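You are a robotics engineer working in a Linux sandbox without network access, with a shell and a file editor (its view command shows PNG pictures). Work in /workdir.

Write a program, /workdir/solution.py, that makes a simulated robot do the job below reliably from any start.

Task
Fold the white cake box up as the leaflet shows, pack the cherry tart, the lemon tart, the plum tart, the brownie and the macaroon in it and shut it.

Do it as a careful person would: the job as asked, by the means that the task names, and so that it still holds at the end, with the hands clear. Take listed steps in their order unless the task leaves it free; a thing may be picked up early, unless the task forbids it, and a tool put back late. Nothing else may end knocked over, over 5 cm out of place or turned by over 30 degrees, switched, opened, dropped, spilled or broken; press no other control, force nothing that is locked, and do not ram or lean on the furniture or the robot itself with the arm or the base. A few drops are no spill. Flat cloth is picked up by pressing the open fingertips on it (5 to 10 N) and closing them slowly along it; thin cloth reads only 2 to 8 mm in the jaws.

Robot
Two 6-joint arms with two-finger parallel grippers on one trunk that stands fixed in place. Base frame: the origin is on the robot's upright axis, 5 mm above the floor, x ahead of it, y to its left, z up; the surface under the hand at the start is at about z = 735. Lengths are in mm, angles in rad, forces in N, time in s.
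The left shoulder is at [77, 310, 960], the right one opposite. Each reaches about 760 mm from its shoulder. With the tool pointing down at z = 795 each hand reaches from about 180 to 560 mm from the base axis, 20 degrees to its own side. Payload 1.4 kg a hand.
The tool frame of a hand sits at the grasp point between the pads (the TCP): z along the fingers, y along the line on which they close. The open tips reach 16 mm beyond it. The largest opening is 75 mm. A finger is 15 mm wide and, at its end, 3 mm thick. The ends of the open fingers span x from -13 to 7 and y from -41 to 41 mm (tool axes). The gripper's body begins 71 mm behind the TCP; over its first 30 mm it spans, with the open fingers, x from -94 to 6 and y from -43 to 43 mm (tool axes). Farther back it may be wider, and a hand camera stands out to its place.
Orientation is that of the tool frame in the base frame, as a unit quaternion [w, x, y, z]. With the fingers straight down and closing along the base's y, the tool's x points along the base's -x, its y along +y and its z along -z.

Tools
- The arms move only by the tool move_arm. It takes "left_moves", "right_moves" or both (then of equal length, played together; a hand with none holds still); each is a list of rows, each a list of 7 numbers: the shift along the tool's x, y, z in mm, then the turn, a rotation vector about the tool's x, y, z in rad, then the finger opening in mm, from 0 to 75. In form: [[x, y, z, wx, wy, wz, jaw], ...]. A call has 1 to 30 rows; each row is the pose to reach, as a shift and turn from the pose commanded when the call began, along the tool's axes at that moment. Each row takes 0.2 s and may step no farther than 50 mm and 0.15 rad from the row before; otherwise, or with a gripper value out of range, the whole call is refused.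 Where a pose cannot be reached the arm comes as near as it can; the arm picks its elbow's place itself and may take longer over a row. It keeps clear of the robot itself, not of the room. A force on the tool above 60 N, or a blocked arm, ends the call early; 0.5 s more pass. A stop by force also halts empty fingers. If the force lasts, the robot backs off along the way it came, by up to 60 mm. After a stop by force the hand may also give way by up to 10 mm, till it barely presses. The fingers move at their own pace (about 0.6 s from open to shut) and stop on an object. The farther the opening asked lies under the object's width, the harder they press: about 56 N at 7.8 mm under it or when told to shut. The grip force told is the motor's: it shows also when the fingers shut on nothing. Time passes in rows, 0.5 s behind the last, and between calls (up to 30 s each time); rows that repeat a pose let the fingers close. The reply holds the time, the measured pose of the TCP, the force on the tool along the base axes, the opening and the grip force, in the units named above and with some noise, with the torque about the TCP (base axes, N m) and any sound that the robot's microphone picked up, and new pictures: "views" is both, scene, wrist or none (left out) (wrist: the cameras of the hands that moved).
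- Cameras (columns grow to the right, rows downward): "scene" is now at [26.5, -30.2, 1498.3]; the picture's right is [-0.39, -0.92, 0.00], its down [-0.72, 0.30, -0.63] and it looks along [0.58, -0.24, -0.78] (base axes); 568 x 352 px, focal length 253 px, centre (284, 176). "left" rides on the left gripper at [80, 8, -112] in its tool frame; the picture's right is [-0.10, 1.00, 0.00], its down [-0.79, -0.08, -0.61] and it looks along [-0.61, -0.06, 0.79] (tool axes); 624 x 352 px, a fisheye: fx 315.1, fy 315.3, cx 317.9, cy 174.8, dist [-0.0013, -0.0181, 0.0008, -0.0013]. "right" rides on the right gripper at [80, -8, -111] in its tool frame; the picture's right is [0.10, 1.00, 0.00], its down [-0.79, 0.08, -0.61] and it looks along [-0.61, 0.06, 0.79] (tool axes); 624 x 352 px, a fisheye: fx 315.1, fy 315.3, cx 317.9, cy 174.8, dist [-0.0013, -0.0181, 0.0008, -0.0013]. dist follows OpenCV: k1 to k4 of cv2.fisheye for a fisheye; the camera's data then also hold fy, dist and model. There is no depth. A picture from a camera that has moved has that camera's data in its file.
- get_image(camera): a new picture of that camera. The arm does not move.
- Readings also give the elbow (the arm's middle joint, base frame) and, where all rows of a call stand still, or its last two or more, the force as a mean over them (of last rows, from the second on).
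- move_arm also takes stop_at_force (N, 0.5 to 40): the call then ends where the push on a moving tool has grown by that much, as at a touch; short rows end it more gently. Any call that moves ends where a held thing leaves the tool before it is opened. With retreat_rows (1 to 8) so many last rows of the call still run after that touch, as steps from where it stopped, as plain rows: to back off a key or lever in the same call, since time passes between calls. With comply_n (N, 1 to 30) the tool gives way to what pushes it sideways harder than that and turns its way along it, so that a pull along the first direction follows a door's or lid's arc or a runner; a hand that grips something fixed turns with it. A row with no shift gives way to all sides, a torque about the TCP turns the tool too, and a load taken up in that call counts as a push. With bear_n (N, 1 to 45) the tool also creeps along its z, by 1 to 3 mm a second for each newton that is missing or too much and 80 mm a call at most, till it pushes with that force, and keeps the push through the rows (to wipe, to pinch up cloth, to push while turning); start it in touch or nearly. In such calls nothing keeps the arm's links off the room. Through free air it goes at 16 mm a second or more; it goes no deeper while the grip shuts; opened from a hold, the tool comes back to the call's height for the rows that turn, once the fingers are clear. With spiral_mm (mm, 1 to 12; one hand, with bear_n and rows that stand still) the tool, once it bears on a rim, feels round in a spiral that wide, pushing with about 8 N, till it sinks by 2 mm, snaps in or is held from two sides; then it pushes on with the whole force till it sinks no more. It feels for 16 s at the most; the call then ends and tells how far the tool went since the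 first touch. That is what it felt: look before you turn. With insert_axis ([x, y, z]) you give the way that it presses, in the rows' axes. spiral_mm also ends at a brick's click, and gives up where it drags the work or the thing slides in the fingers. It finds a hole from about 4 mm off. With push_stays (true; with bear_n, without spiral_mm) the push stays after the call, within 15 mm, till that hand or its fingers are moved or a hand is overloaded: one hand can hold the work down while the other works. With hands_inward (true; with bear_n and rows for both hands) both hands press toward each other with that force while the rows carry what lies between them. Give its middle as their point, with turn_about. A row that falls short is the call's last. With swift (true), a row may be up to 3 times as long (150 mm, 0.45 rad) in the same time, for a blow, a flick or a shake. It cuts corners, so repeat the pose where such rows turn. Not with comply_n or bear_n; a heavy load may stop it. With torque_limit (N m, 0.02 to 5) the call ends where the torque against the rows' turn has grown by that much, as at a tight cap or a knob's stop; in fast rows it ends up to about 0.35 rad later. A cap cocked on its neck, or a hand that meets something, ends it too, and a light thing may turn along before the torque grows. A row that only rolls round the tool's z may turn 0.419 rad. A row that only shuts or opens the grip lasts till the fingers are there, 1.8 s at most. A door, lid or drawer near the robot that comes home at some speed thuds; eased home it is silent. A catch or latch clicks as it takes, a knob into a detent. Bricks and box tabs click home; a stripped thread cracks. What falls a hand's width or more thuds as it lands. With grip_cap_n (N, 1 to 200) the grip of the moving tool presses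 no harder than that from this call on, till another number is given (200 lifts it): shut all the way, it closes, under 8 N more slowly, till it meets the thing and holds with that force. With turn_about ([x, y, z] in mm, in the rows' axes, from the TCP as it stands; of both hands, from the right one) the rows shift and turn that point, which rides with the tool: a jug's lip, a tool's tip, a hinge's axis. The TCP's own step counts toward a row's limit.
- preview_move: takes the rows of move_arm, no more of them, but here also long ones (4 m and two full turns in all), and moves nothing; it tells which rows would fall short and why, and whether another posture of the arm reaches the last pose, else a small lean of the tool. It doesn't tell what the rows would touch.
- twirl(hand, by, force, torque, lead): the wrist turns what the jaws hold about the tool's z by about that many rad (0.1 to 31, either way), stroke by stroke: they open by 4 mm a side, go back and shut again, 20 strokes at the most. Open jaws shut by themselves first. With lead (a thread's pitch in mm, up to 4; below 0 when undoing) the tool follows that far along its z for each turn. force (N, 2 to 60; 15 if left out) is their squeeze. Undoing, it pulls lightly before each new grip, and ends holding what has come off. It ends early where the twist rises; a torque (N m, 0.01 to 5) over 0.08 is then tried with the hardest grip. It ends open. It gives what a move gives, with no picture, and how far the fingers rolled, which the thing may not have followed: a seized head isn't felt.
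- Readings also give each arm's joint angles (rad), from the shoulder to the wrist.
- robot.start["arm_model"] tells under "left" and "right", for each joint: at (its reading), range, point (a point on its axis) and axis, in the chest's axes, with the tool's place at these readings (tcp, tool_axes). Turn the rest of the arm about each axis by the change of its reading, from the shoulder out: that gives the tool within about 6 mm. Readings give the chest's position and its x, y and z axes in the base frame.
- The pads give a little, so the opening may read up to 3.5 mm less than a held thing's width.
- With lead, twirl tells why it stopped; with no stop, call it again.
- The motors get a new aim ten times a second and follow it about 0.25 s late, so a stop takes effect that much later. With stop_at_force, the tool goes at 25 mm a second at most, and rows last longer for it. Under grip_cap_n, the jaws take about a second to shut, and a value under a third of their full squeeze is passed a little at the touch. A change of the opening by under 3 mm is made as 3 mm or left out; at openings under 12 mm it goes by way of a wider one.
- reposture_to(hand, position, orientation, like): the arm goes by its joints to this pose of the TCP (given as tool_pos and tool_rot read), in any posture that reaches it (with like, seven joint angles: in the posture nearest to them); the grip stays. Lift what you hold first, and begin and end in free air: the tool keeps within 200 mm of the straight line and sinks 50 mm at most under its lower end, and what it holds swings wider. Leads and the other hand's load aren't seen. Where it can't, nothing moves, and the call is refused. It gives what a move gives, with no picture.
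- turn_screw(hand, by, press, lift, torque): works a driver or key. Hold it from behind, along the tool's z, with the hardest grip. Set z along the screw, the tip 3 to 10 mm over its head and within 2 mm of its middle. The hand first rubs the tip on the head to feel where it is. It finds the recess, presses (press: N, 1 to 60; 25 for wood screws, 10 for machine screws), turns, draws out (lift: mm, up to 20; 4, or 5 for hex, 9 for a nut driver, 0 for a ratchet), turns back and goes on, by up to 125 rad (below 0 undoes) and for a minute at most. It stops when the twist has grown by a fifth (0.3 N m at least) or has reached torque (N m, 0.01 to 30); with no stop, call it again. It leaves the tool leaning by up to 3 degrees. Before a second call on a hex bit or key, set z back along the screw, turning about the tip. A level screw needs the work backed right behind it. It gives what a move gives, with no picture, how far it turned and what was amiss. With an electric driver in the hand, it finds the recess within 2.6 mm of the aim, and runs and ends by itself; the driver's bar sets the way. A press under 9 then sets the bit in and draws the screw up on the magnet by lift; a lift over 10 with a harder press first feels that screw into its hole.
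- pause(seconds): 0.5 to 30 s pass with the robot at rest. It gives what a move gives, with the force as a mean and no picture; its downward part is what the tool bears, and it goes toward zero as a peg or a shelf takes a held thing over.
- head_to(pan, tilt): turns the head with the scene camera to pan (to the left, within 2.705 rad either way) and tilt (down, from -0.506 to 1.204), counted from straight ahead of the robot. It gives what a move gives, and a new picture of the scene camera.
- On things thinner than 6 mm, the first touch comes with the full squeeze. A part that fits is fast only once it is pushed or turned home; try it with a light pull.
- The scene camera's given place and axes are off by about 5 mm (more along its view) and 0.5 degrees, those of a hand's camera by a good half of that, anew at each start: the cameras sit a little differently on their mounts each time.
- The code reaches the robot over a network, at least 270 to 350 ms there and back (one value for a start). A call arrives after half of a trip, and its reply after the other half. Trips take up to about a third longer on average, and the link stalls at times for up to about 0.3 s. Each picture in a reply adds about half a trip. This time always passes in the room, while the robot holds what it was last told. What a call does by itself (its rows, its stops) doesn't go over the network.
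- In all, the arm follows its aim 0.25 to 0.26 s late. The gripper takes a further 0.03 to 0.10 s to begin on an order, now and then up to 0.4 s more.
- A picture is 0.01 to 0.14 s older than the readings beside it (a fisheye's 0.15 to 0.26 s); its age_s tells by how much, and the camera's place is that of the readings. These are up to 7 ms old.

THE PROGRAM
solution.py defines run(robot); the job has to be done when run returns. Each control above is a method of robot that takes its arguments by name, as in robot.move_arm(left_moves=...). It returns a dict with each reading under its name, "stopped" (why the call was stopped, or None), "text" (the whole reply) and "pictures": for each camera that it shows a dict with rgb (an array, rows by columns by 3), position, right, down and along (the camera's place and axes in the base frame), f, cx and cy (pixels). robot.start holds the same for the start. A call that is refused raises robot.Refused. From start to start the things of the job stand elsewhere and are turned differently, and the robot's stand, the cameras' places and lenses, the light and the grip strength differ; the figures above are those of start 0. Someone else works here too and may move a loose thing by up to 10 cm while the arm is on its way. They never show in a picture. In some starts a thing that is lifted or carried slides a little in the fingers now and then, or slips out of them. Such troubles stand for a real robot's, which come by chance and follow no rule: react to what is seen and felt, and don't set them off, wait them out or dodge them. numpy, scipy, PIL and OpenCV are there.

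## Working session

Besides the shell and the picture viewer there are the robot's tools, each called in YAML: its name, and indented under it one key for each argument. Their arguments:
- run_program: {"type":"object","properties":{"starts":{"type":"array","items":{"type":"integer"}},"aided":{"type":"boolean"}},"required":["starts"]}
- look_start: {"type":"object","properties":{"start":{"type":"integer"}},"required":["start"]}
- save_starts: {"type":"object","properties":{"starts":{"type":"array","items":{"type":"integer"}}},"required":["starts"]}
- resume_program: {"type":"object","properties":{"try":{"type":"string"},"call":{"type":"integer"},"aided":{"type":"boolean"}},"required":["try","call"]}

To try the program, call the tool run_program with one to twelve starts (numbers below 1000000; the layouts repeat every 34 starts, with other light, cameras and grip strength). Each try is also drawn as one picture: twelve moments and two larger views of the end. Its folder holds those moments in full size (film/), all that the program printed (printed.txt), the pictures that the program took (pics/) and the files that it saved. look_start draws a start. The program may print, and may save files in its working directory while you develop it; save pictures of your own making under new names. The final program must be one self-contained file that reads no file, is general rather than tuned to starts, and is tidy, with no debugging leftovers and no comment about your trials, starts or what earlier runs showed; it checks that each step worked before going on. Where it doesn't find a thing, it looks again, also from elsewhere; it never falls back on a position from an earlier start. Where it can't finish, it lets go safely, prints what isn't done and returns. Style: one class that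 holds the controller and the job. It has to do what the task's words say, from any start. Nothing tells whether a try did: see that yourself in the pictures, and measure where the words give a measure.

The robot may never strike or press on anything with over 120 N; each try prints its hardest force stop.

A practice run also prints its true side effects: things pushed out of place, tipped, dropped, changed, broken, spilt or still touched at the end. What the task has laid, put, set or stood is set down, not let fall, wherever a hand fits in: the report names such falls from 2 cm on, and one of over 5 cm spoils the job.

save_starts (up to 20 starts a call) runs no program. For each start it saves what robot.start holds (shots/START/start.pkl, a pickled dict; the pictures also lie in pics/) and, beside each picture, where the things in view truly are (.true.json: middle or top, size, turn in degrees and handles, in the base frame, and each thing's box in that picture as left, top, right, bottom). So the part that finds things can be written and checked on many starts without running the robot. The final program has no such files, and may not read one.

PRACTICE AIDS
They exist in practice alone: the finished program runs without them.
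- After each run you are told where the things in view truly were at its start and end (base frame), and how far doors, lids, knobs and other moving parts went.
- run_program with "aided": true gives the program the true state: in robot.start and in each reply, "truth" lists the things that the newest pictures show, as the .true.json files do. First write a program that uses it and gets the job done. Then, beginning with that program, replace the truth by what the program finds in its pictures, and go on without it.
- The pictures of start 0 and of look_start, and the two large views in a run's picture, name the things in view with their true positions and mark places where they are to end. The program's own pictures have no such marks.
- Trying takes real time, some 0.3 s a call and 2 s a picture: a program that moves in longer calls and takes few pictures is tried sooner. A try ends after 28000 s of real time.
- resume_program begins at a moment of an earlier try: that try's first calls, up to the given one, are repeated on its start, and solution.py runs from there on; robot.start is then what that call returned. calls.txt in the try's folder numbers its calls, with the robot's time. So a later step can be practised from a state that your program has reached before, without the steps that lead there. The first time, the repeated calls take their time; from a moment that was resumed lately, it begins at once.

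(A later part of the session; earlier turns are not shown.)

```bash
cd /workdir; python3 - <<'P'
import re
p='dev/p4_fold.py'; s=open(p).read()
s=s.replace("""        ways = [pressing(first + 6.5 * part, share=.5 - .2 * part)._replace(jaw=width - spare)
                for part in np.linspace(-.25, 1, 21).clip(0) ** 1.5]""","""        ways = [pressing(first + 6.5 * part, share=.5 - .2 * part - min(4 * part, relief))._replace(jaw=width - spare)
                for part in np.linspace(-.25, 1, 21).clip(0) ** 1.5]""")
s=s.replace("share=.35 * (1 - tilt / TILT))._replace","share=.35 * (1 - tilt / TILT) - relief)._replace")
s=s.replace("""        hand, gentle, spare = stance.hand, name == 'top', at.args[2] - 10
""","""        hand, gentle, spare, relief = stance.hand, name == 'top', at.args[2] - 10, .4 * self.slippery
""")
s=s.replace("""        The top of the front wall is pinched gently, or the crease next to it would bend in its stead.
""","""        The top of the front wall is pinched gently, or the crease next to it would bend in its stead.
        The table helps to take the pinch, unless it has proved slippery.
""")
s=s.replace("""        \"\"\"Lets a bent flap go, rises and takes pictures.\"\"\"
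""","""        \"\"\"Lets a bent flap go, rises and takes pictures.\"\"\"
        self.slippery |= np.linalg.norm(gap(self.tool(hand), self.goal[hand].pose)[:2]) > 22
""")
open(p,'w').write(s)
p='dev/p1_arm.py'; s=open(p).read()
s=s.replace("""        self.clicks = self.failures = 0
""","""        self.clicks = self.failures = 0
        self.slippery = False
""")
open(p,'w').write(s)
P
cat dev/dbg.py | head -120; cat dev/e_part.py; dev/nt.sh 120_23 125 228 | grep -v 'level\|see' | cut -c1-260
```

```text
import pickle, time, sys, copy, traceback
np.set_printoptions(precision=1,suppress=True,linewidth=220)
TN={'right front ear':'fearR','left front ear':'fearL','right back ear':'bearR','left back ear':'bearL','right side':'sideR','left side':'sideL','front wall':'front','wall top':'top','inner wall':'inner','back wall':'back','lid':'lid','lid flap':'flap','right lid wing':'wingR','left lid wing':'wingL'}
def FAKE(s): return type(s.robot).__name__=='Fake'
def short(c):
    if isinstance(c,Stance): return f'{c.hand[0]}{c.flip:+d}/{c.along:.0f}/{c.pitch}'
    if callable(c): return c.__name__[:5]
    if isinstance(c,(tuple,list)): return '('+' '.join(map(short,c))+')'
    return f'{c:.0f}' if isinstance(c,float) else str(c)
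class Dev(CakeBoxPacker):
    def __init__(s,robot):
        s.log=[]; s.truth={}; s.tt={}; s.ncall=0; s.lines=[]; s.left=None
        super().__init__(robot)
        if 'STATE' in globals():
            import base64,zlib; st=pickle.loads(zlib.decompress(base64.b64decode(STATE))); s.__dict__.update(st); s.goal={h:Way(*g) for h,g in s.goal.items()}; s.reading.update(robot.start if not FAKE(s) else {})
        s.rims=s.rim_points(s.clicks>1); s.note(robot.start); s.log.append(('start',robot.start,None))
    def say(s,*a):
        s.lines.append(f'{s.ncall:3d} '+' '.join(map(str,a)))
    def state(s):
        d={k:copy.deepcopy(v) if k not in('table','free','scenery','board') else v for k,v in s.__dict__.items() if k not in('robot','log','rims','skin','hulls','goal','reading','lines')}
        d['goal']={h:tuple(g) for h,g in s.goal.items()}; d['reading']={k:v for k,v in s.reading.items() if k not in('pictures','truth','text')}; return d
    def note(s,r):
        for t in r.get('truth',[]):
            n=t['name'].replace('white cake box ',''); n=TN.get(n,n); s.truth[n]=t; s.tt[n]=s.ncall
    def call(s,name,**a):
        pre=s.state(); r=super().call(name,**a); s.ncall+=1; s.note(r)
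        stack=[f.name for f in traceback.extract_stack()[:-1] if f.name not in('move','call','travel','<lambda>')]
        s.log.append((name,r,dict(pre=pre,n=s.ncall,args=a,tag='/'.join(stack[-3:]))))
        for l in r['text'].split('\n'):
            if ('reach' in l or 'heard' in l) and not r['stopped']: s.say('!!',l[:150],stack[-1])
        if r['stopped']: s.say('!!',r['stopped'][:75],stack[-1])
        return r
    def errors(s):
        b=s.truth.get('white cake box'); out=''
        if s.tt.get('white cake box')==s.ncall:
            e=s.x[:3]+[0,0,1.5]-b['centre']; y=np.degrees(wrapped(s.x[5]-np.radians(b['yaw'])))
            if abs(e).max()>4.5 or abs(y)>1.5 or b['tilt']: out+=f" ERR box{e} {y:.1f} t{b['tilt']}"
        for n in NAMES[1:]:
            if s.tt.get(n)==s.ncall and abs(s.truth[n]['now']-s.angle(n))>(5 if n not in('top','inner') else 8): out+=f" ERR {n} {s.angle(n):.0f}/{s.truth[n]['now']:.0f}"
        return out
    def see(s,reply,*changed,**kw):
        if FAKE(s):
            if s.angle('inner')>70: s.clicks=2
            if changed==('back','lid'): s.loosen(back=(88,1),lid=(93,1))
            if changed==('lid','flap') and s.angle('lid')>70: s.loosen(flap=(90,1))
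            return np.ones((2,len(NAMES)))*30
        s.log[-1][2]['see']=(s.x.copy(),s.P.copy(),changed,dict(s.mount)); was=s.x[PLACE]
        t=super().see(reply,*changed,**kw); d=s.x[PLACE]-was; d[2]=np.degrees(d[2]); e=s.errors(); q=t[0].sum()/t[1].sum()
        if changed or e or q<.72 or abs(d).max()>5: s.say('  see',f'{q:.2f}',*(f'{n}={s.angle(n):.0f}' for n in changed),f'moved {d}' if abs(d).max()>3 else '',e)
        return t
    def bend(s,name,st,*a):
        r=super().bend(name,st,*a); s.say(f"  bend {name} plan {r[0]:.0f} jaw {s.goal[st.hand].jaw:.0f} w {s.reading[st.hand+'_gripper_width']:.0f} g {s.reading[st.hand+'_grasp_force']}"); return r
    def prise(s,name,st,*a):
        r=super().prise(name,st,*a); s.say(f"  bend {name} plan {r[0]:.0f} lift {s.reading[st.hand+'_gripper_width']:.0f} {s.reading[st.hand+'_grasp_force']}"); return r
    def level_on(s,h,make,axis):
        n=len(s.log); t=super().level_on(h,make,axis); s.say(f'  level {t:.1f} P{-make(0).push[2]:.0f}',','.join(f"{10*axis@r[h+'_moment']:.0f}" for _,r,_ in s.log[n:])); return t
    def find_fingertips(s,h,p):
        ok=super().find_fingertips(h,p); s.say('  tips',h,ok,s.mount[h]); return ok
    def make_room(s,steps):
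        s.left=len(steps); t=time.process_time(); c=super().make_room(steps); s.say(steps[0].what.upper(),short(c),f'room {steps[0].plan()[0]:.0f} cpu {time.process_time()-t:.0f}'); return c
    def slide(s,target):
        s.say('SLIDE',s.x[PLACE]*[1,1,57.3],'->',target*[1,1,57.3]); super().slide(target)
    def drag(s,step):
        a=s.x[PLACE]; super().drag(step); s.say('DRAG',a*[1,1,57.3],'->',s.x[PLACE]*[1,1,57.3])
    def slide_grip(s,path):
        g,p=super().slide_grip(path); len(path)>2 and s.say('  grip',short(g),len(p),'of',len(path)); return g,p
    def failed(s,step,t):
        s.say('FAIL',str(t)[:110],[f'{f.name}:{f.lineno}' for f in traceback.extract_tb(t.__traceback__)][1:]); s.let_go()
    def note_pastry(s,kind,place):
        super().note_pastry(kind,place); t=s.truth.get(kind)
        if t and s.tt[kind]==s.ncall and not FAKE(s) and s.ncall>8:
            e=place-[*t['centre'][:2],t['foot_top_z'][0],t['yaw']]; e[3]=(e[3]+45)%90-45 if kind=='brownie' else 0
            if abs(e[:3]).max()>18 or traceback.extract_stack()[-2].name=='find_near': s.say('  ',kind,'in' if kind in s.packed else 'at',place[:2].round(),'err',e.round(),'tilt',t['tilt'])
    def find_near(s,hand,reply,kind,place):
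        if FAKE(s): return s.note_pastry(kind,place)
        super().find_near(hand,reply,kind,place)
    def find_pastries(s,view):
        if not(FAKE(s) and s.ncall>4): super().find_pastries(view)
    def survey(s):
        if 'STATE' not in globals(): super().survey()
    def steps(s): return super().steps()[-(s.left or 99):]
    def overlay(s,name,pic,x=None,k=2):
        x=s.x if x is None else x; mask=s.hidden(name,pic)
        im=cv2.resize(pic['rgb'],None,fx=k,fy=k,interpolation=cv2.INTER_CUBIC)
        cs,_=cv2.findContours(cv2.resize(mask.astype(np.uint8),None,fx=k,fy=k),cv2.RETR_LIST,cv2.CHAIN_APPROX_NONE); cv2.drawContours(im,cs,-1,(0,0,255),1)
        idx,P,uv,n,w=s.view_of_rims(name,pic,mask,x)
        if len(idx):
            way,st=s.edges_near(s.whiteness(pic),mask,uv,n,3)
            for p,g in zip(uv,(st>.2)&(abs(way)<1.5)): cv2.circle(im,tuple(int(v) for v in (p+.5)*k),1,(0,255,0) if g else (255,0,0),-1)
        return im
    def save(s):
        open('notes.txt','w').write('\n'.join(s.lines)+'\n')
        if not FAKE(s): s.log.append(('end',{},dict(pre=s.state(),n=s.ncall+1))); pickle.dump(s.log,open('log.pkl','wb'))
def run(robot):
    s=getattr(robot,'Dev',Dev)(robot) if type(robot).__name__=='Fake' else Dev(robot)
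    try: exp(s)
    except Exception as e: s.say('EXC',repr(e),[f'{f.name}:{f.lineno}' for f in traceback.extract_tb(e.__traceback__)][2:])
    s.say('END t',round(s.reading['t']),'cpu',round(time.process_time())); s.save(); return s
WATCH=('front','top','inner','fearR','fearL','sideR','sideL')
def rep(s,h,cr,*names):
    if FAKE(s) or not s.truth: return
    F=inverse(s.crease(cr)); T=F@s.tool(h); r=s.reading; w=r[h+'_gripper_width']; j=w/2+1.2
    s.say(sorted(apply(T,TIP+[[0,j,0],[0,-j,0]])[:,1:].round().astype(int).tolist()),round(np.degrees(np.arctan2(T[1,2],-T[2,2]))),'F',(F[:3,:3]@r[h+'_ft_force']).round(),'w',w,'g',r[h+'_grasp_force'],[round(s.truth[k]['now']) if s.tt.get(k)==s.ncall else '-' for k in names],s.truth['white cake box']['centre'],s.truth['white cake box']['tilt'],tab(s) if 'inner' in names else '')
def tab(s):
    a=np.radians(np.cumsum([s.truth[k]['now'] for k in WATCH[:3]])); L=np.array([41.2,6.8,41.7]); return f'tab {-86.5-L@np.cos(a):.1f}/{1.5+L@np.sin(a):.1f}'
def exp(s):
    steps=CakeBoxPacker.steps(s); names=[t.what for t in steps]
    a=[i for i,n in enumerate(names) if FROM in n][0]; b=[i for i,n in enumerate(names) if TO in n][0]
    for i in range(a,b+1):
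        try: steps[i].do(s.make_room(steps[i:]))
        except Trouble as t: s.failed(steps[i],t); break
125 bend top plan 73 jaw 47 w 52 g 8.2
127 bend top plan 85 jaw 42 w 41 g 0.1
130 bend top plan 135 jaw 23 w 22 g 0.0
131 FOLD THE FRONT WALL UP r+1/0/0 room 50 cpu 0
132 bend front plan 40 jaw 41 w 47 g 13.1
134 bend front plan 61 jaw 44 w 51 g 7.8
135 SLIDE [417.4 -292.3 178.3] -> [460. -225. 169.]
135 grip (sideR r+1/0/0) 13 of 13
139 ROLL THE INNER WALL OVER AND LOCK ITS TABS (r+1/50/12 l+1/-45/24) room 13 cpu 22
142 bend front plan 84 jaw 51 w 53 g 0.0
144 [[-43, 39], [1, -4]] -43 F [3. 8. 19.] w 59.6 g 0.1 [91, 76, 14, 115, 105, 87, 86] [444.0, -235.0, 743.0] 0 tab -37.2/43.1
145 [[-44, 39], [1, -4]] -43 F [3. 7. 19.] w 59.6 g 0.0 [91, 80, 10, 116, 106, 88, 87] [444.0, -235.0, 743.0] 0 tab -37.2/42.7
146 [[-34, 13], [5, -3]] -22 F [-3. 11. 33.] w 40.0 g 28.6 [91, 55, 66, 109, 98, 92, 86] [444.0, -235.0, 743.0] 0 tab -44.8/24.2
147 !! stopped in row 6 (left hand): the force on the tool passed its limit at 60 roll_down
147 FAIL a move ended early (stopped in row 6 (left hand): the force on the tool passed its limit at 60 N (the readings ['double_wall:1396', 'roll_down:1339', 'move:465']
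155 ROLL THE INNER WALL OVER AND LOCK ITS TABS (r+1/50/12 l+1/-45/24) room 13 cpu 1
158 bend front plan 84 jaw 62 w 61 g 0.0
160 [[-42, 39], [3, -3]] -43 F [3. 7. 19.] w 59.1 g 0.1 [92, 58, 36, 121, '-', 85, 83] [444.0, -235.0, 743.0] 0 tab -38.1/41.8
161 [[-42, 38], [3, -3]] -43 F [2. 9. 20.] w 58.9 g 0.0 [91, 59, 37, 121, '-', 85, 83] [444.0, -235.0, 743.0] 0 tab -38.3/41.0
162 [[-36, 17], [6, -1]] -23 F [-2. 11. 35.] w 42.6 g 29.3 [91, 46, 68, 117, '-', 92, 83] [444.0, -235.0, 743.0] 0 tab -43.0/29.4
163 [[-45, 43], [1, 1]] -42 F [-1. 15. 15.] w 60.0 g 0.4 [85, 62, 40, 96, '-', 84, 84] [444.0, -235.0, 743.0] 0 tab -43.0/40.7
164 [[-16, -5], [9, -13]] -16 F [-2. 7. 33.] w 23.2 g 1.5 [88, 71, 92, 89, '-', 87, 87] [444.0, -234.0, 743.0] 0 tab -67.9/5.6
165 [[-20, 8], [4, 1]] -17 F [-1. 2. 12.] w 23.0 g 0.8 [88, 78, 83, 89, '-', 88, 88] [444.0, -233.0, 743.0] 0 tab -66.4/5.3
167 [[-7, 9], [4, 9]] -2 F [1. -1. -1.] w 8.5 g 54.7 [90, 70, 111, 90, '-', 88, 88] [445.0, -234.0, 745.0] 1 tab -80.3/3.4
168 [[-6, 8], [6, 8]] 1 F [-4. 4. 3.] w 9.4 g 5.9 [90, 71, 110, 90, '-', 88, 88] [445.0, -233.0, 743.0] 0 tab -80.2/3.3
169 [[-7, 6], [5, 6]] 1 F [1. -2. 10.] w 9.4 g 5.6 [90, 71, 109, 90, '-', 88, 88] [445.0, -233.0, 743.0] 0 tab -80.1/3.2
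170 [[-28, 68], [49, 69]] 1 F [6. -7. -1.] w 75.0 g 0.0 [89, 80, 99, 90, '-', 88, 88] [443.0, -248.0, 743.0] 0 tab -79.0/2.3
171 !! heard: click, click park
174 [[-8, 79], [-8, 79]] 12 F [0. 1. -3.] w 75.0 g 0.1 [89, 84, 95, 90, '-', 89, 89] [443.0, -248.0, 743.0] 0 tab -79.0/1.8
174 FOLD THE RIGHT WING IN r+1/25/0 room 8 cpu 0
183 bend wingR plan 37 lift 62 18.9
185 bend wingR plan 84 jaw 33 w 47 g 9.6
188 bend wingR plan 158 jaw 15 w 17 g 0.0
189 FOLD THE LEFT WING IN r+1/0/0 room 42 cpu 0
200 bend wingL plan 37 lift 63 21.6
202 bend wingL plan 91 jaw 29 w 44 g 9.1
205 bend wingL plan 158 jaw 15 w 17 g 0.0
206 FOLD THE FLAP IN r-1/0/0 room 47 cpu 0
213 bend flap plan 36 lift 63 17.0
215 bend flap plan 86 jaw 32 w 46 g 8.1
218 bend flap plan 112 jaw 37 w 37 g 0.1
219 FAIL the arms do not reach ['make_room:2059', 'make_room:1614']
221 FAIL the arms do not reach ['make_room:2059', 'make_room:1614']
224 FAIL there is no place at which the arms reach the box ['make_room:2059', 'make_room:1609', 'drag:2063', 'drag:1550']
227 FAIL the arms do not reach ['make_room:2059', 'make_room:1614']
228 END t 986 cpu 154
```

```bash
cd /workdir; rm -f /tmp/*.png; cat dev/ov.py | head -40; cat > dev/map.py <<'P'
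"""map.py RUN:call ...: free/table map with the box"""
import sys; sys.path.insert(0,'/workdir/dev')
from ov import *
import cv2
ims=[]
for a in sys.argv[1:]:
    run,n=a.split(':'); L=load(runs(run.replace('_','_start'))[0]); s,r,e=at(L,int(n))
    im=np.zeros(s.free.shape+(3,),np.uint8); im[s.table>0]=(60,90,60); im[s.free<=0]=(60,60,200); im[s.board]=(40,120,200)
    im=cv2.resize(im,None,fx=2,fy=2,interpolation=0)
    for p in S.cells(s.box_points()): cv2.circle(im,tuple((p*2).astype(int).tolist()),1,(255,255,255),-1)
    for k,v in s.scenery.items():
        for p in S.cells(v): cv2.circle(im,tuple((p*2).astype(int).tolist()),1,(255,255,0),-1)
    for h in S.HANDS: cv2.circle(im,tuple((S.cells(S.SHOULDER[h])*2).astype(int).tolist()),5,(0,255,255),-1)
    im=np.ascontiguousarray(im[::-1,::-1]); cv2.putText(im,a,(5,20),0,.6,(0,255,255)); ims.append(im)
cv2.imwrite('/tmp/a.png',np.hstack(ims))
P
python3 dev/map.py 120_23:218 120_27:265
```

```text
"""ov.py cols scale run:cam:call ... : pictures with the filter's overlay (state after the call's look); cam in capitals: no overlay"""
import sys; sys.path.insert(0,'/workdir/dev')
from logs import *
import solution as S
class R: pass
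def at(L,n,after=True):
    rb=R(); rb.start=L[0][1]; st=S.__dict__.pop('STATE',None); s=S.Dev(rb); by={e['n']:(r,e) for _,r,e in L if e}
    s.__dict__.update(copy.deepcopy(by[n+1][1]['pre'])); s.goal={h:S.Way(*g) for h,g in s.goal.items()}; r,e=by[n]
    if not after: s.x,s.P,_,s.mount=copy.deepcopy(e['see'])
    s.log=[('',r,{})]
    return s,r,e
if __name__=='__main__':
    ims=[];lab=[];C={}; k=float(sys.argv[2])
    for a in sys.argv[3:]:
        run,c,ns=a.split(':'); run=runs(run.replace('_','_start'))[0]; L=C.setdefault(run,None) or load(run); C[run]=L
        for n in map(int,ns.split(',')):
            s,r,e=at(L,n)
            for cc,p in r['pictures'].items():
                if cc[0] in c.lower():
                    im=s.overlay(cc,p) if cc[0] in c else cv2.resize(p['rgb'],None,fx=2,fy=2,interpolation=cv2.INTER_CUBIC)
                    if cc=='scene':
                        u,v=(2*S.project(p,S.apply(S.inverse(s.camera(cc,p)),S.apply(s.box(),[0,30,0])))).astype(int); u=np.clip(u,240,896); v=np.clip(v,135,569); im=im[v-135:v+135,u-240:u+240]
                    ims.append(cv2.resize(im,(int(624*k),int(352*k)),interpolation=cv2.INTER_AREA)); lab.append(f'{run[9:]} {cc[0]}{n}')
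    sheet(ims,int(sys.argv[1]),'/tmp/a.png',1,lab)
```

View /tmp/a.png

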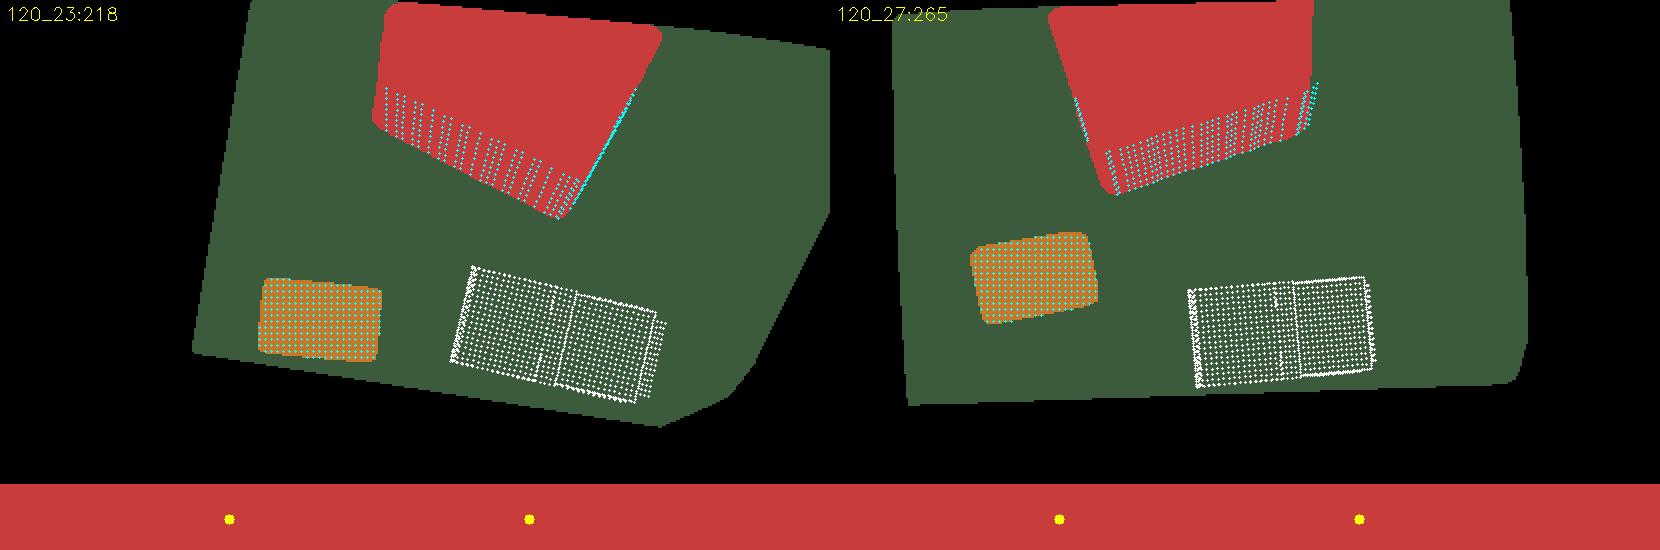

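View /workdir/runs/120_start23/film.png

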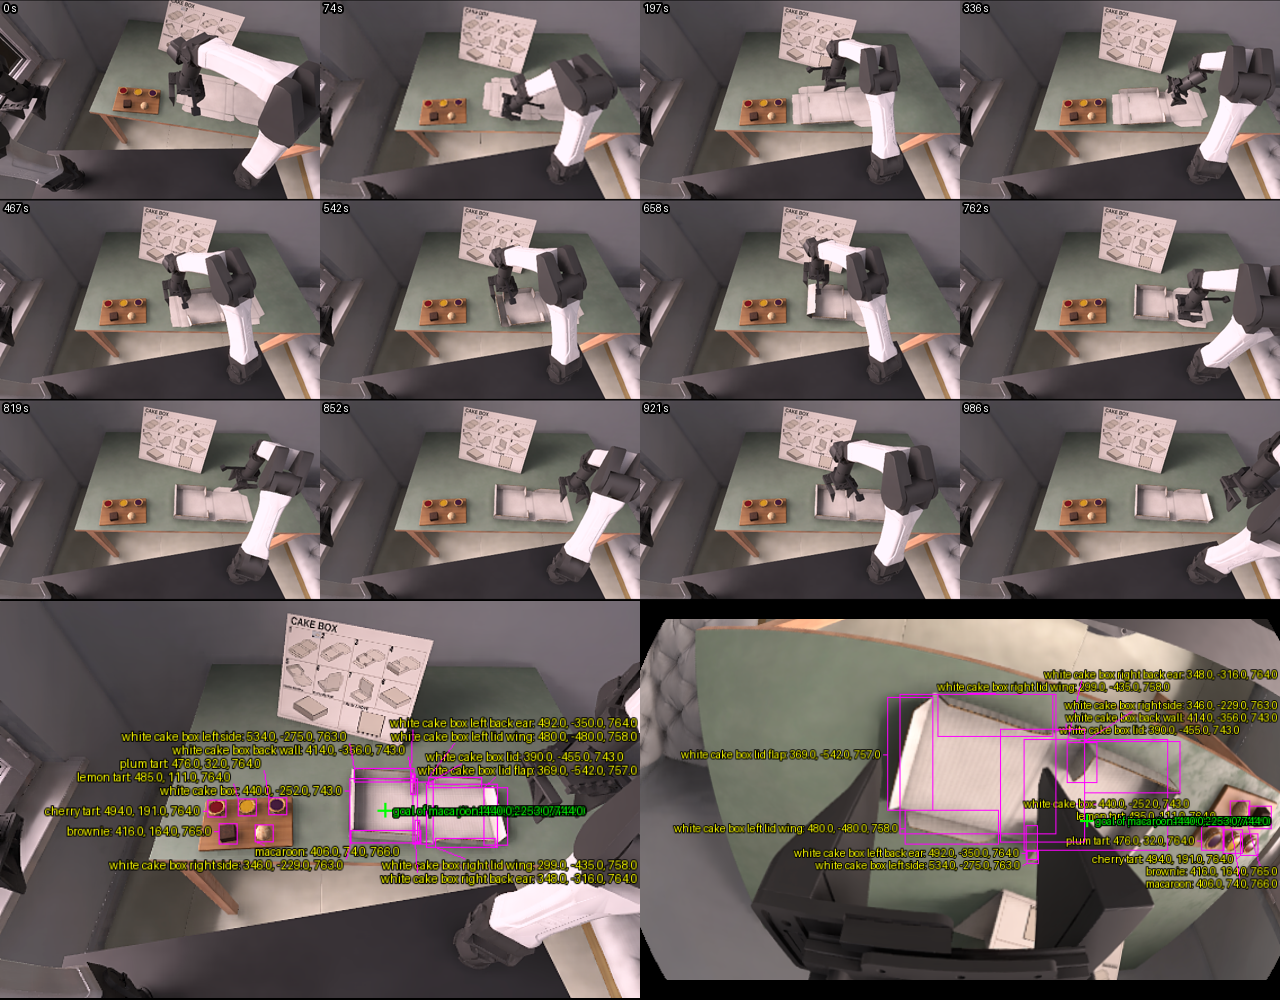

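```bash
cd /workdir; dev/mk.sh; cat > /tmp/t.py <<'P'
import sys; sys.path.insert(0,'/workdir/dev')
from ov import *
from itertools import product
L=load(runs('120_start23')[0]); s,r,e=at(L,220); s.failures=0
x0=s.x.copy(); pts=s.obstacles(box=False)
for place in [(440,-250,166),(430,-125,177),(415,-125,185),(400,-125,177),(400,-125,161),(445,-125,161),(385,-125,169),(430,-150,169)]:
    p=np.array([place[0],place[1],np.radians(place[2])]); s.x=x0.copy(); f=s.footing(p[None]); s.x[S.PLACE]=p
    options = [(wing, S.Stance('right', flip, 9 * side, flip * side * backward)) for backward in (33, 24) for wing, side in (('wingR', 1), ('wingL', -1)) for flip in (1, -1)]
    rr=[]
    for o in options:
        take,swing,leave=s.raise_ways(*o); rr.append(round(s.room('right',[take[0],*swing[::6],leave[-1]],pts)))
    hh=[round(s.room('left',[s.holding(S.Hold('left',u,v,hd,pi),0,S.PRESS),s.holding(S.Hold('left',u,v,hd,pi),65)],pts)) for u in(-30,30) for v in (25,) for pi in(38,) for hd in(-90,-60,-120)]
    print(place,[round(float(a[0])) for a in f],rr,hh,round(s.raise_stances()[0]),round(s.shut_stances()[0]))
P
python3 /tmp/t.py; cat dev/p7_shut.py
```

```text
(440, -250, 166) [144, 44, 27] [-1000, -1000, -1000, -1000, -3, -1000, -1000, -1000] [-1000, -1000, -1000, -1000, -1000, -1000] -3 -1000
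(430, -125, 177) [38, 13, 13] [-1000, -1000, -1000, -1000, -1000, -1000, -1000, -1000] [1, 15, -1000, 3, 26, -1000] -1000 10
(415, -125, 185) [26, -14, -14] [-1000, -1000, -1000, -1000, -1000, -1000, -1000, -1000] [-2, 18, -1000, 11, 16, 6] -1000 14
(400, -125, 177) [39, -20, -20] [-4, -1000, -1000, -1000, -1000, -1000, -1000, -1000] [2, 13, -1000, 9, 16, 8] -4 13
(400, -125, 161) [33, -24, -56] [-1000, -1000, -1000, -1000, -1000, -1000, -1000, -1000] [7, 14, -1000, 3, 19, -1000] -1000 -15
(445, -125, 161) [18, 22, -12] [-1000, -1000, -1000, -1000, -1000, -1000, -1000, -1000] [-1000, 6, -1000, -3, 1, -1000] -1000 8
(385, -125, 169) [43, -29, -35] [-1000, -1000, -1000, -1000, -1000, -1000, -1000, -1000] [6, 14, -1000, 6, 8, 10] -1000 14
(430, -150, 169) [58, 23, 16] [-1000, -1000, -1000, -1000, -1000, -1000, -1000, -1000] [-1000, 23, -1000, 18, 26, -1000] -1000 15

    # ------------------------------------------------------------------ shutting

    def behind(self, stance, point, lean=60, force=(0, 0), finger=1):
        """The lower (1) or upper (-1) fingertip of a wide open hand at a point (out, up) from the back crease."""
        return self.fingertip(self.crease('back'), stance, point, -lean, 75, force, finger * 37.5)

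    def before(self, stance, point):
        """The tip of a shut hand at a point (out, up) from the front crease."""
        return self.fingertip(self.crease('front'), stance, point, -45, 0)

    def tucking(self, stance, point, force=(0, 0)):
        """The outer fingertip at a point (out, up) from the front crease, the inner one placed to keep the lid down."""
        return self.fingertip(self.crease('front'), stance, point, -28, 36, force, 18)

    def on_lid(self, stance, height, jaw, press=0.):
        """The inner fingertip at a height over the front of the lid, the outer one clear of it."""
        return self.fingertip(self.crease('front'), stance, (-46, height), -10, jaw, (0, -press), -jaw / 2)

    def lid_ways(self, stance):
        """The upper finger swings the lid over while the lower one comes to stand behind the box; the hand leaves."""
        at = partial(self.behind, stance)
        arc = finer([(190, np.clip(self.angle('back') + .8 * self.angle('lid') - 8, 23, 62)), (170, 62), (80, 90)], 5)
        swing = [self.behind(stance._replace(pitch=stance.pitch + 14), polar(*arc[0]) + [45, z], finger=-1) for z in (25, 0)]
        swing += [at(polar(*point), finger=-1) for point in arc]
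        swing += [at((18, 8), force=(-1.5, 0)), at((2, 5), force=(-2, -1.5)), at((2, 2), force=(-2, -4))._replace(speed=30),
                  at((2, 2), force=(-2, -18))]
        return swing, [at((2, 2)), at((20, 30)), at((50, 90), 50), at((90, 130), 45)]

    def shut_stances(self):
        """Stances at the front and at the back of the box, for when the board is empty."""
        points, chosen = np.vstack([self.scenery['standing'], self.scenery['board'] - 20 * UP]), {}

        def front_ways(front):
            return [self.before(front, (12, 24)), self.before(front, (25, 130)),
                    self.tucking(front, (-40, 185)), self.tucking(front, (-15, 46)), self.on_lid(front, 39, 70), self.on_lid(front, 80, 70)]

        def room(rear):
            swing, leave = self.lid_ways(rear)
            least = self.room('right', [*swing[::3], swing[-1], leave[-1]], points)
            if least > 0:
                own, chosen[rear] = self.roomiest(self.stances(['left'], [0], (8, 18, 28, 0)),
                                                  lambda front: self.room('left', front_ways(front), points, swing[-1]))
                least = min(least, own)
            return least

        least, rear = self.roomiest(self.stances(['right'], [0], (12, 0, 22, 28)), room)
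        return least, (chosen.get(rear), rear)

    def on_flap(self, distance, off=0.):
        """The point (out, up) from the front crease that lies off the flap's outer face, at a distance from its crease."""
        point = [0, PANELS['flap'][1][1] + distance, -off]
        return apply(inverse(self.crease('front')) @ self.box() @ self.panel_poses()['flap'], point)[1:]

    def tuck(self, stance):
        """One finger bends the flap in behind the front wall; the other keeps the lid down, and then presses it home."""
        def finger():
            return max(apply(inverse(self.crease('front')) @ self.tool('left'), TIP + [[0, 18, 0], [0, -18, 0]])[:, 1:].tolist())

        at, lid = partial(self.tucking, stance), partial(self.on_lid, stance)
        over = self.on_flap(21, 25)
        self.move(left=[at((25, over[1])), at(over), at(self.on_flap(21)), at((-14, 112), (-.5, -.6)), at((-13, 85), (-2, -.8))], speed=60); rep(self,'left','front','back','lid','flap')
        for push in range(3, 9):
            reply = self.move(left=[at((-16, 66), (-push, -.8))], speed=40, hold=3, views='both')
            self.loosen(8, 2, back=(86, 2), lid=(78, 3), flap=(88, 12))
            self.see(reply); rep(self,'left','front','back','lid','flap')
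            root = self.on_flap(0)
            if (root + LENGTH['flap'] * unit(finger() - root))[0] < -11.5:
                break
        else:
            raise Trouble('the flap did not bend far enough')
        self.move(left=[at((-15, 54), (-push, -1.5)), at((-13, 45), (-push, -2))], speed=30, hold=3); rep(self,'left','front','back','lid','flap')
        if finger()[1] > 52:
            raise Trouble('the flap did not go in behind the front wall')
        self.move(left=[lid(60, 36, 1.5), *[lid(58, 70, 1.5)] * 3, lid(39, 70, 6)], speed=50, hold=3); rep(self,'left','front','back','lid','flap')
        self.move(left=[lid(39, 70), lid(80, 70)], speed=60); rep(self,'left','front','back','lid','flap')

    def bring_down(self, front, rear):
        """One hand swings the lid over and stops the box; the other tucks the flap in."""
        at = partial(self.before, front)
        self.park(*HANDS)
        self.hover('right', lambda: self.lid_ways(rear)[0][0])
        self.hover('left', lambda: at((25, 60)))
        self.move(left=[at((12, 24)), at((2, 24))], speed=60, hold=1)
        swing, leave = self.lid_ways(rear)
        self.move(right=swing, speed=60, hold=2)
        self.loosen(6, 2, back=(90, 2), lid=(max(47, self.angle('lid')), 6))
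        self.see(self.move(left=[at((10, 26)), at((30, 70)), at((25, 130))], speed=80, hold=2, views='both'))
        self.tuck(front)
        self.loosen(back=(87, 2), lid=(95, 2), flap=(84, 5))
        self.see(self.move(right=leave, left=[at((60, 130))], speed=80, hold=8, views='both'), 'back', 'lid')

    def shut(self, choice):
        """Brings the lid down, if it is not, and sees with both hands away that it lies level and hides the pastries."""
        def level():
            return self.angle('back') > 80 and abs(self.angle('back') + self.angle('lid') - 182) < 5

        try:
            if not level():
                self.bring_down(*choice)
            self.park(*HANDS)
            view = self.views(self.call('get_image', camera='scene')['pictures'])[0]
            places = {kind: np.r_[apply(self.box(), [*points.mean(0)[:2], CARD]), 0] for kind, points in self.packed.items()}
            if not level() or sum(self.spot(view, kind, place[None])[0] > .17 for kind, place in places.items()) > 1:
                raise Trouble('the lid does not stay down')
        except Trouble:
            if self.angle('lid') > 30:
                self.loosen(back=(52, 8), lid=(48, 8), flap=(55, 10))
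            raise
```

```bash
cd /workdir; dev/nt.sh 120_27 186 291 | grep -v 'level' | cut -c1-220; dev/nt.sh 120_31 270 293 | cut -c1-220
```

```text
187 bend flap plan 36 lift 57 13.4
188 see 0.72 flap=13 
190 bend flap plan 86 jaw 32 w 31 g 0.0
191 see 0.71 flap=56 
191 SLIDE [414. -49.2 181.3] -> [445. -125. 201.]
191 grip (sideR r+1/0/0) 15 of 15
192 see 0.69 
195 see 0.68 
195 FOLD THE BACK WALL UP ((left -30 25 -90 38) (wingR r-1/9/-33)) room 17 cpu 5
201 see 0.70 
204 see 0.72 back=29 moved [2.4 3.8 -0.8] 
208 SLIDE [443.6 -119. 200.5] -> [430. -50. 185.]
208 grip (sideR r+1/0/0) 15 of 15
213 BRING THE BOX TO WHERE IT CAN BE SHUT (l+1/0/8 r-1/0/12) room 35 cpu 1
213 PACK THE CHERRY TART (left (560 432 761 15 25 0) (481 -84 749 -30 25 0)) room 26 cpu 0
215 see 0.77 ERR flap 55/50
216 cherry tart at [558. 431.] err [-6. 1. -4. 0.] tilt 0
217 cherry tart at [558. 433.] err [-5. 3. -5. 0.] tilt 0
221 cherry tart in [483. -87.] err [-4. -0. -3. 0.] tilt 0
221 PACK THE LEMON TART (left (574 351 758 0 25 0) (476 -18 749 -75 25 0)) room 24 cpu 0
224 lemon tart at [573. 353.] err [-4. 2. -6. 0.] tilt 0
225 lemon tart at [574. 354.] err [-3. 3. -7. 0.] tilt 0
229 lemon tart in [478. -18.] err [-2. 1. -4. 0.] tilt 0
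229 PACK THE PLUM TART (left (590 270 758 0 25 0) (385 -96 749 -30 25 0)) room 20 cpu 0
232 plum tart at [587. 273.] err [-4. 0. -6. 0.] tilt 0
233 plum tart at [587. 275.] err [-4. 2. -6. 0.] tilt 0
237 plum tart in [385. -96.] err [-6. 2. -1. 0.] tilt 0
237 PACK THE BROWNIE (left (493 380 758 37 25 0) (379 -27 749 -30 25 0)) room 20 cpu 0
240 brownie at [496. 386.] err [0. 5. -10. -0.] tilt 0
241 brownie at [496. 385.] err [0. 4. -10. -0.] tilt 0
245 brownie in [380. -26.] err [1. -3. -9. 0.] tilt 0
245 PACK THE MACAROON (left (512 296 758 0 25 0) (430 -56 749 0 25 0)) room 33 cpu 0
248 macaroon at [508. 296.] err [-4. 3. -2. 0.] tilt 0
249 macaroon at [506. 295.] err [-6. 2. -2. 0.] tilt 0
251 !! stopped in row 2 (left hand): the held thing left the tool; the commanded p pack
252 FAIL the macaroon slipped out of the jaws ['pack:1809']
257 PACK THE MACAROON (left (506 295 760 -15 35 0) (430 -55 749 15 35 0)) room 24 cpu 0
260 macaroon at [519. 296.] err [-4. 2. -3. 0.] tilt 0
261 macaroon at [518. 296.] err [-5. 2. -3. 0.] tilt 0
262 FAIL the jaws did not close on the macaroon ['pack:1805', 'take:1783']
265 PACK THE MACAROON (left (518 296 759 15 15 0) (431 -55 749 15 15 0)) room 21 cpu 1
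268 macaroon at [536. 292.] err [-5. 0. -0. 0.] tilt 0
269 macaroon at [536. 291.] err [-5. -1. -2. 0.] tilt 0
273 macaroon in [433. -55.] err [-4. -0. -0. 0.] tilt 0
273 SHUT THE LID (l+1/0/8 r-1/0/12) room 35 cpu 0
275 see 0.62 
280 FAIL the box does not look as it should ['shut:1921', 'bring_down:1909', 'see:2047', 'see:881']
285 FAIL the box is not seen as it should be ['look_again:1970']
289 FAIL the box is not seen as it should be ['look_again:1970']
291 FAIL the box is not seen as it should be ['look_again:1970']
291 END t 1269 cpu 148
273 macaroon in [419. -78.] err [11. 12. -6. 0.] tilt 0
273 SHUT THE LID (l+1/0/8 r-1/0/12) room 22 cpu 0
275 see 0.67 
280 see 0.78 moved [0.7 5.1 -0.1] ERR bearR 89/99 ERR bearL 89/99
281 [[-65, 148], [-35, 125]] -37 F [-3. 6. 12.] w 35.0 g 48.6 [91, 45, 82] [406.0, -80.0, 733.0] 0 
282 see 0.54 moved [-0.2 4.7 -0.2] ERR lid 80/45 ERR flap 74/83
282 [[-72, 147], [-43, 124]] -38 F [-2. 13. 16.] w 34.7 g 47.5 [91, 45, 83] [406.0, -80.0, 733.0] 0 
283 [[-72, 144], [-45, 120]] -42 F [-7. 17. 22.] w 33.9 g 42.9 [90, 46, 88] [406.0, -80.0, 733.0] 0 
283 FAIL the flap did not go in behind the front wall ['shut:1921', 'bring_down:1910', 'tuck:1895']
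289 FAIL the box is not seen as it should be ['look_again:1970']
290 see 0.52 back=97 lid=83 flap=88 moved [164.4 -584.8 7.7] ERR back 97/37 ERR lid 83/20 ERR flap 88/60 ERR wingL 83/75
290 FAIL there is no place at which the arms reach the box ['make_room:2059', 'make_room:1609', 'drag:2063', 'drag:1550']
293 FAIL the box is not seen as it should be ['look_again:1970']
293 END t 1218 cpu 132
```

```bash
cd /workdir; rm -f /tmp/*.png; python3 dev/ov.py 3 1 120_31:SL:280 120_31:SL:282 120_27:SL:277 120_27:SL:280 120_27:S:285; python3 dev/tips.py 120_31 left front 277 283 back lid flap;  python3 dev/tips.py 120_27 right back 274 281 back lid flap; python3 dev/bx.py 120_27 274 285 back lid
```

```text
277 bring_down [[2, 27], [4, 25]] -45 goal [[2, 25], [3, 24]] -45 F [-3.  1.  2.] w 0.0 g 41.0 {'lid': 0, 'flap': 58}
278 bring_down [[2, 27], [4, 25]] -45 goal [[2, 25], [3, 24]] -45 F [-3.  1.  1.] w 0.0 g 41.6 {'back': 85, 'lid': 6}
279 bring_down [[6, 25], [8, 23]] -44 goal [[2, 25], [3, 24]] -45 F [-1.  4.  2.] w 0.0 g 41.4 {'back': 91, 'lid': 45, 'flap': 58}
280 bring_down [[23, 129], [25, 127]] -45 goal [[20, 131], [21, 130]] -45 F [ 1. -0. -1.] w 0.0 g 41.5 {'back': 91, 'lid': 44, 'flap': 58}
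281 tuck [[-65, 148], [-35, 125]] -37 goal [[-45, 103], [-12, 85]] -28 F [-3.  6. 12.] w 35.0 g 48.6 {'back': 91, 'lid': 45, 'flap': 82}
282 tuck [[-72, 147], [-43, 124]] -38 goal [[-53, 84], [-19, 66]] -28 F [-2. 13. 16.] w 34.7 g 47.5 {'back': 91, 'lid': 45, 'flap': 83}
283 tuck [[-72, 144], [-45, 120]] -42 goal [[-45, 63], [-12, 45]] -28 F [-7. 17. 22.] w 33.9 g 42.9 {'back': 90, 'lid': 46, 'flap': 88}
274 park [[286, 237], [363, 238]] 0 goal [[285, 238], [362, 238]] 0 F [-1.  1.  1.] w 75.1 g 0.1 {'back': 30, 'lid': 0, 'flap': 50}
275 hover [[224, 102], [263, 35]] -60 goal [[222, 102], [261, 35]] -60 F [ 2. -1.  1.] w 75.1 g 0.1 {'back': 30, 'lid': 0, 'flap': 50}
276 hover [[224, 102], [263, 35]] -60 goal [[222, 102], [261, 35]] -60 F [-0.  1. -1.] w 75.1 g 0.1 {'lid': 0, 'flap': 50}
277 bring_down [[224, 102], [263, 35]] -60 goal [[222, 102], [261, 35]] -60 F [-0.  1.  1.] w 75.1 g 0.0 {'lid': 0, 'flap': 50}
278 bring_down [[13, 98], [52, 31]] -60 goal [[10, 99], [49, 32]] -60 F [0. 2. 2.] w 74.9 g 0.0 {'back': 79, 'lid': 7}
279 bring_down [[-31, 63], [9, -2]] -59 goal [[-35, 69], [4, 2]] -60 F [-1.  4. 21.] w 74.2 g 0.1 {'back': 91, 'lid': 43}
280 bring_down [[-31, 63], [9, -2]] -59 goal [[-35, 69], [4, 2]] -60 F [-2.  5. 20.] w 73.4 g 0.0 {'back': 46, 'lid': 19}
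281 park [[-31, 63], [9, -2]] -59 goal [[-35, 69], [4, 2]] -60 F [-1.  4. 20.] w 73.4 g 0.1 {'back': 46, 'lid': 19, 'flap': 50}
274 park [430. -53. 746. 185.] true [433.0, -52.0, 751.0] 185.0 tilt 0  back 29/30 lid -0/-0
275 hover [430. -52. 746. 185.] true [433.0, -52.0, 751.0] 185.0 tilt 0  back 30/30 lid -0/-0
276 hover [430. -52. 746. 185.] true [433.0, -52.0, 751.0] 185.0 tilt 0  back 29/30? lid -0/-0
277 bring_down [430. -52. 746. 185.] true [433.0, -52.0, 751.0] 185.0 tilt 0  back 29/30? lid -0/-0
278 bring_down [430. -52. 746. 185.] true [433.0, -50.0, 751.0] 185.0 tilt 0  back 29/79 lid -0/7
279 bring_down [430. -52. 746. 185.] true [434.0, -44.0, 751.0] 185.0 tilt 0  back 90/91 lid 47/43
280 bring_down [430. -52. 746. 185.] true [426.0, 27.0, 751.0] 186.0 tilt 0  back 52/46 lid 48/19
281 park [430. -52. 746. 185.] true [426.0, 27.0, 751.0] 186.0 tilt 0  back 52/46 lid 48/19
282 lift_off [430. -52. 746. 185.] true [425.0, 29.0, 751.0] 185.0 tilt 0  back 52/46 lid 48/19
283 park [430. -52. 746. 185.] true [425.0, 31.0, 751.0] 185.0 tilt 0  back 52/46? lid 48/18
284 look_again [430. -52. 746. 185.] true [425.0, 31.0, 751.0] 185.0 tilt 0  back 92/42 lid 96/18
285 park [430. -52. 746. 185.] true [425.0, 31.0, 751.0] 185.0 tilt 0  back 92/42? lid 96/18
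```

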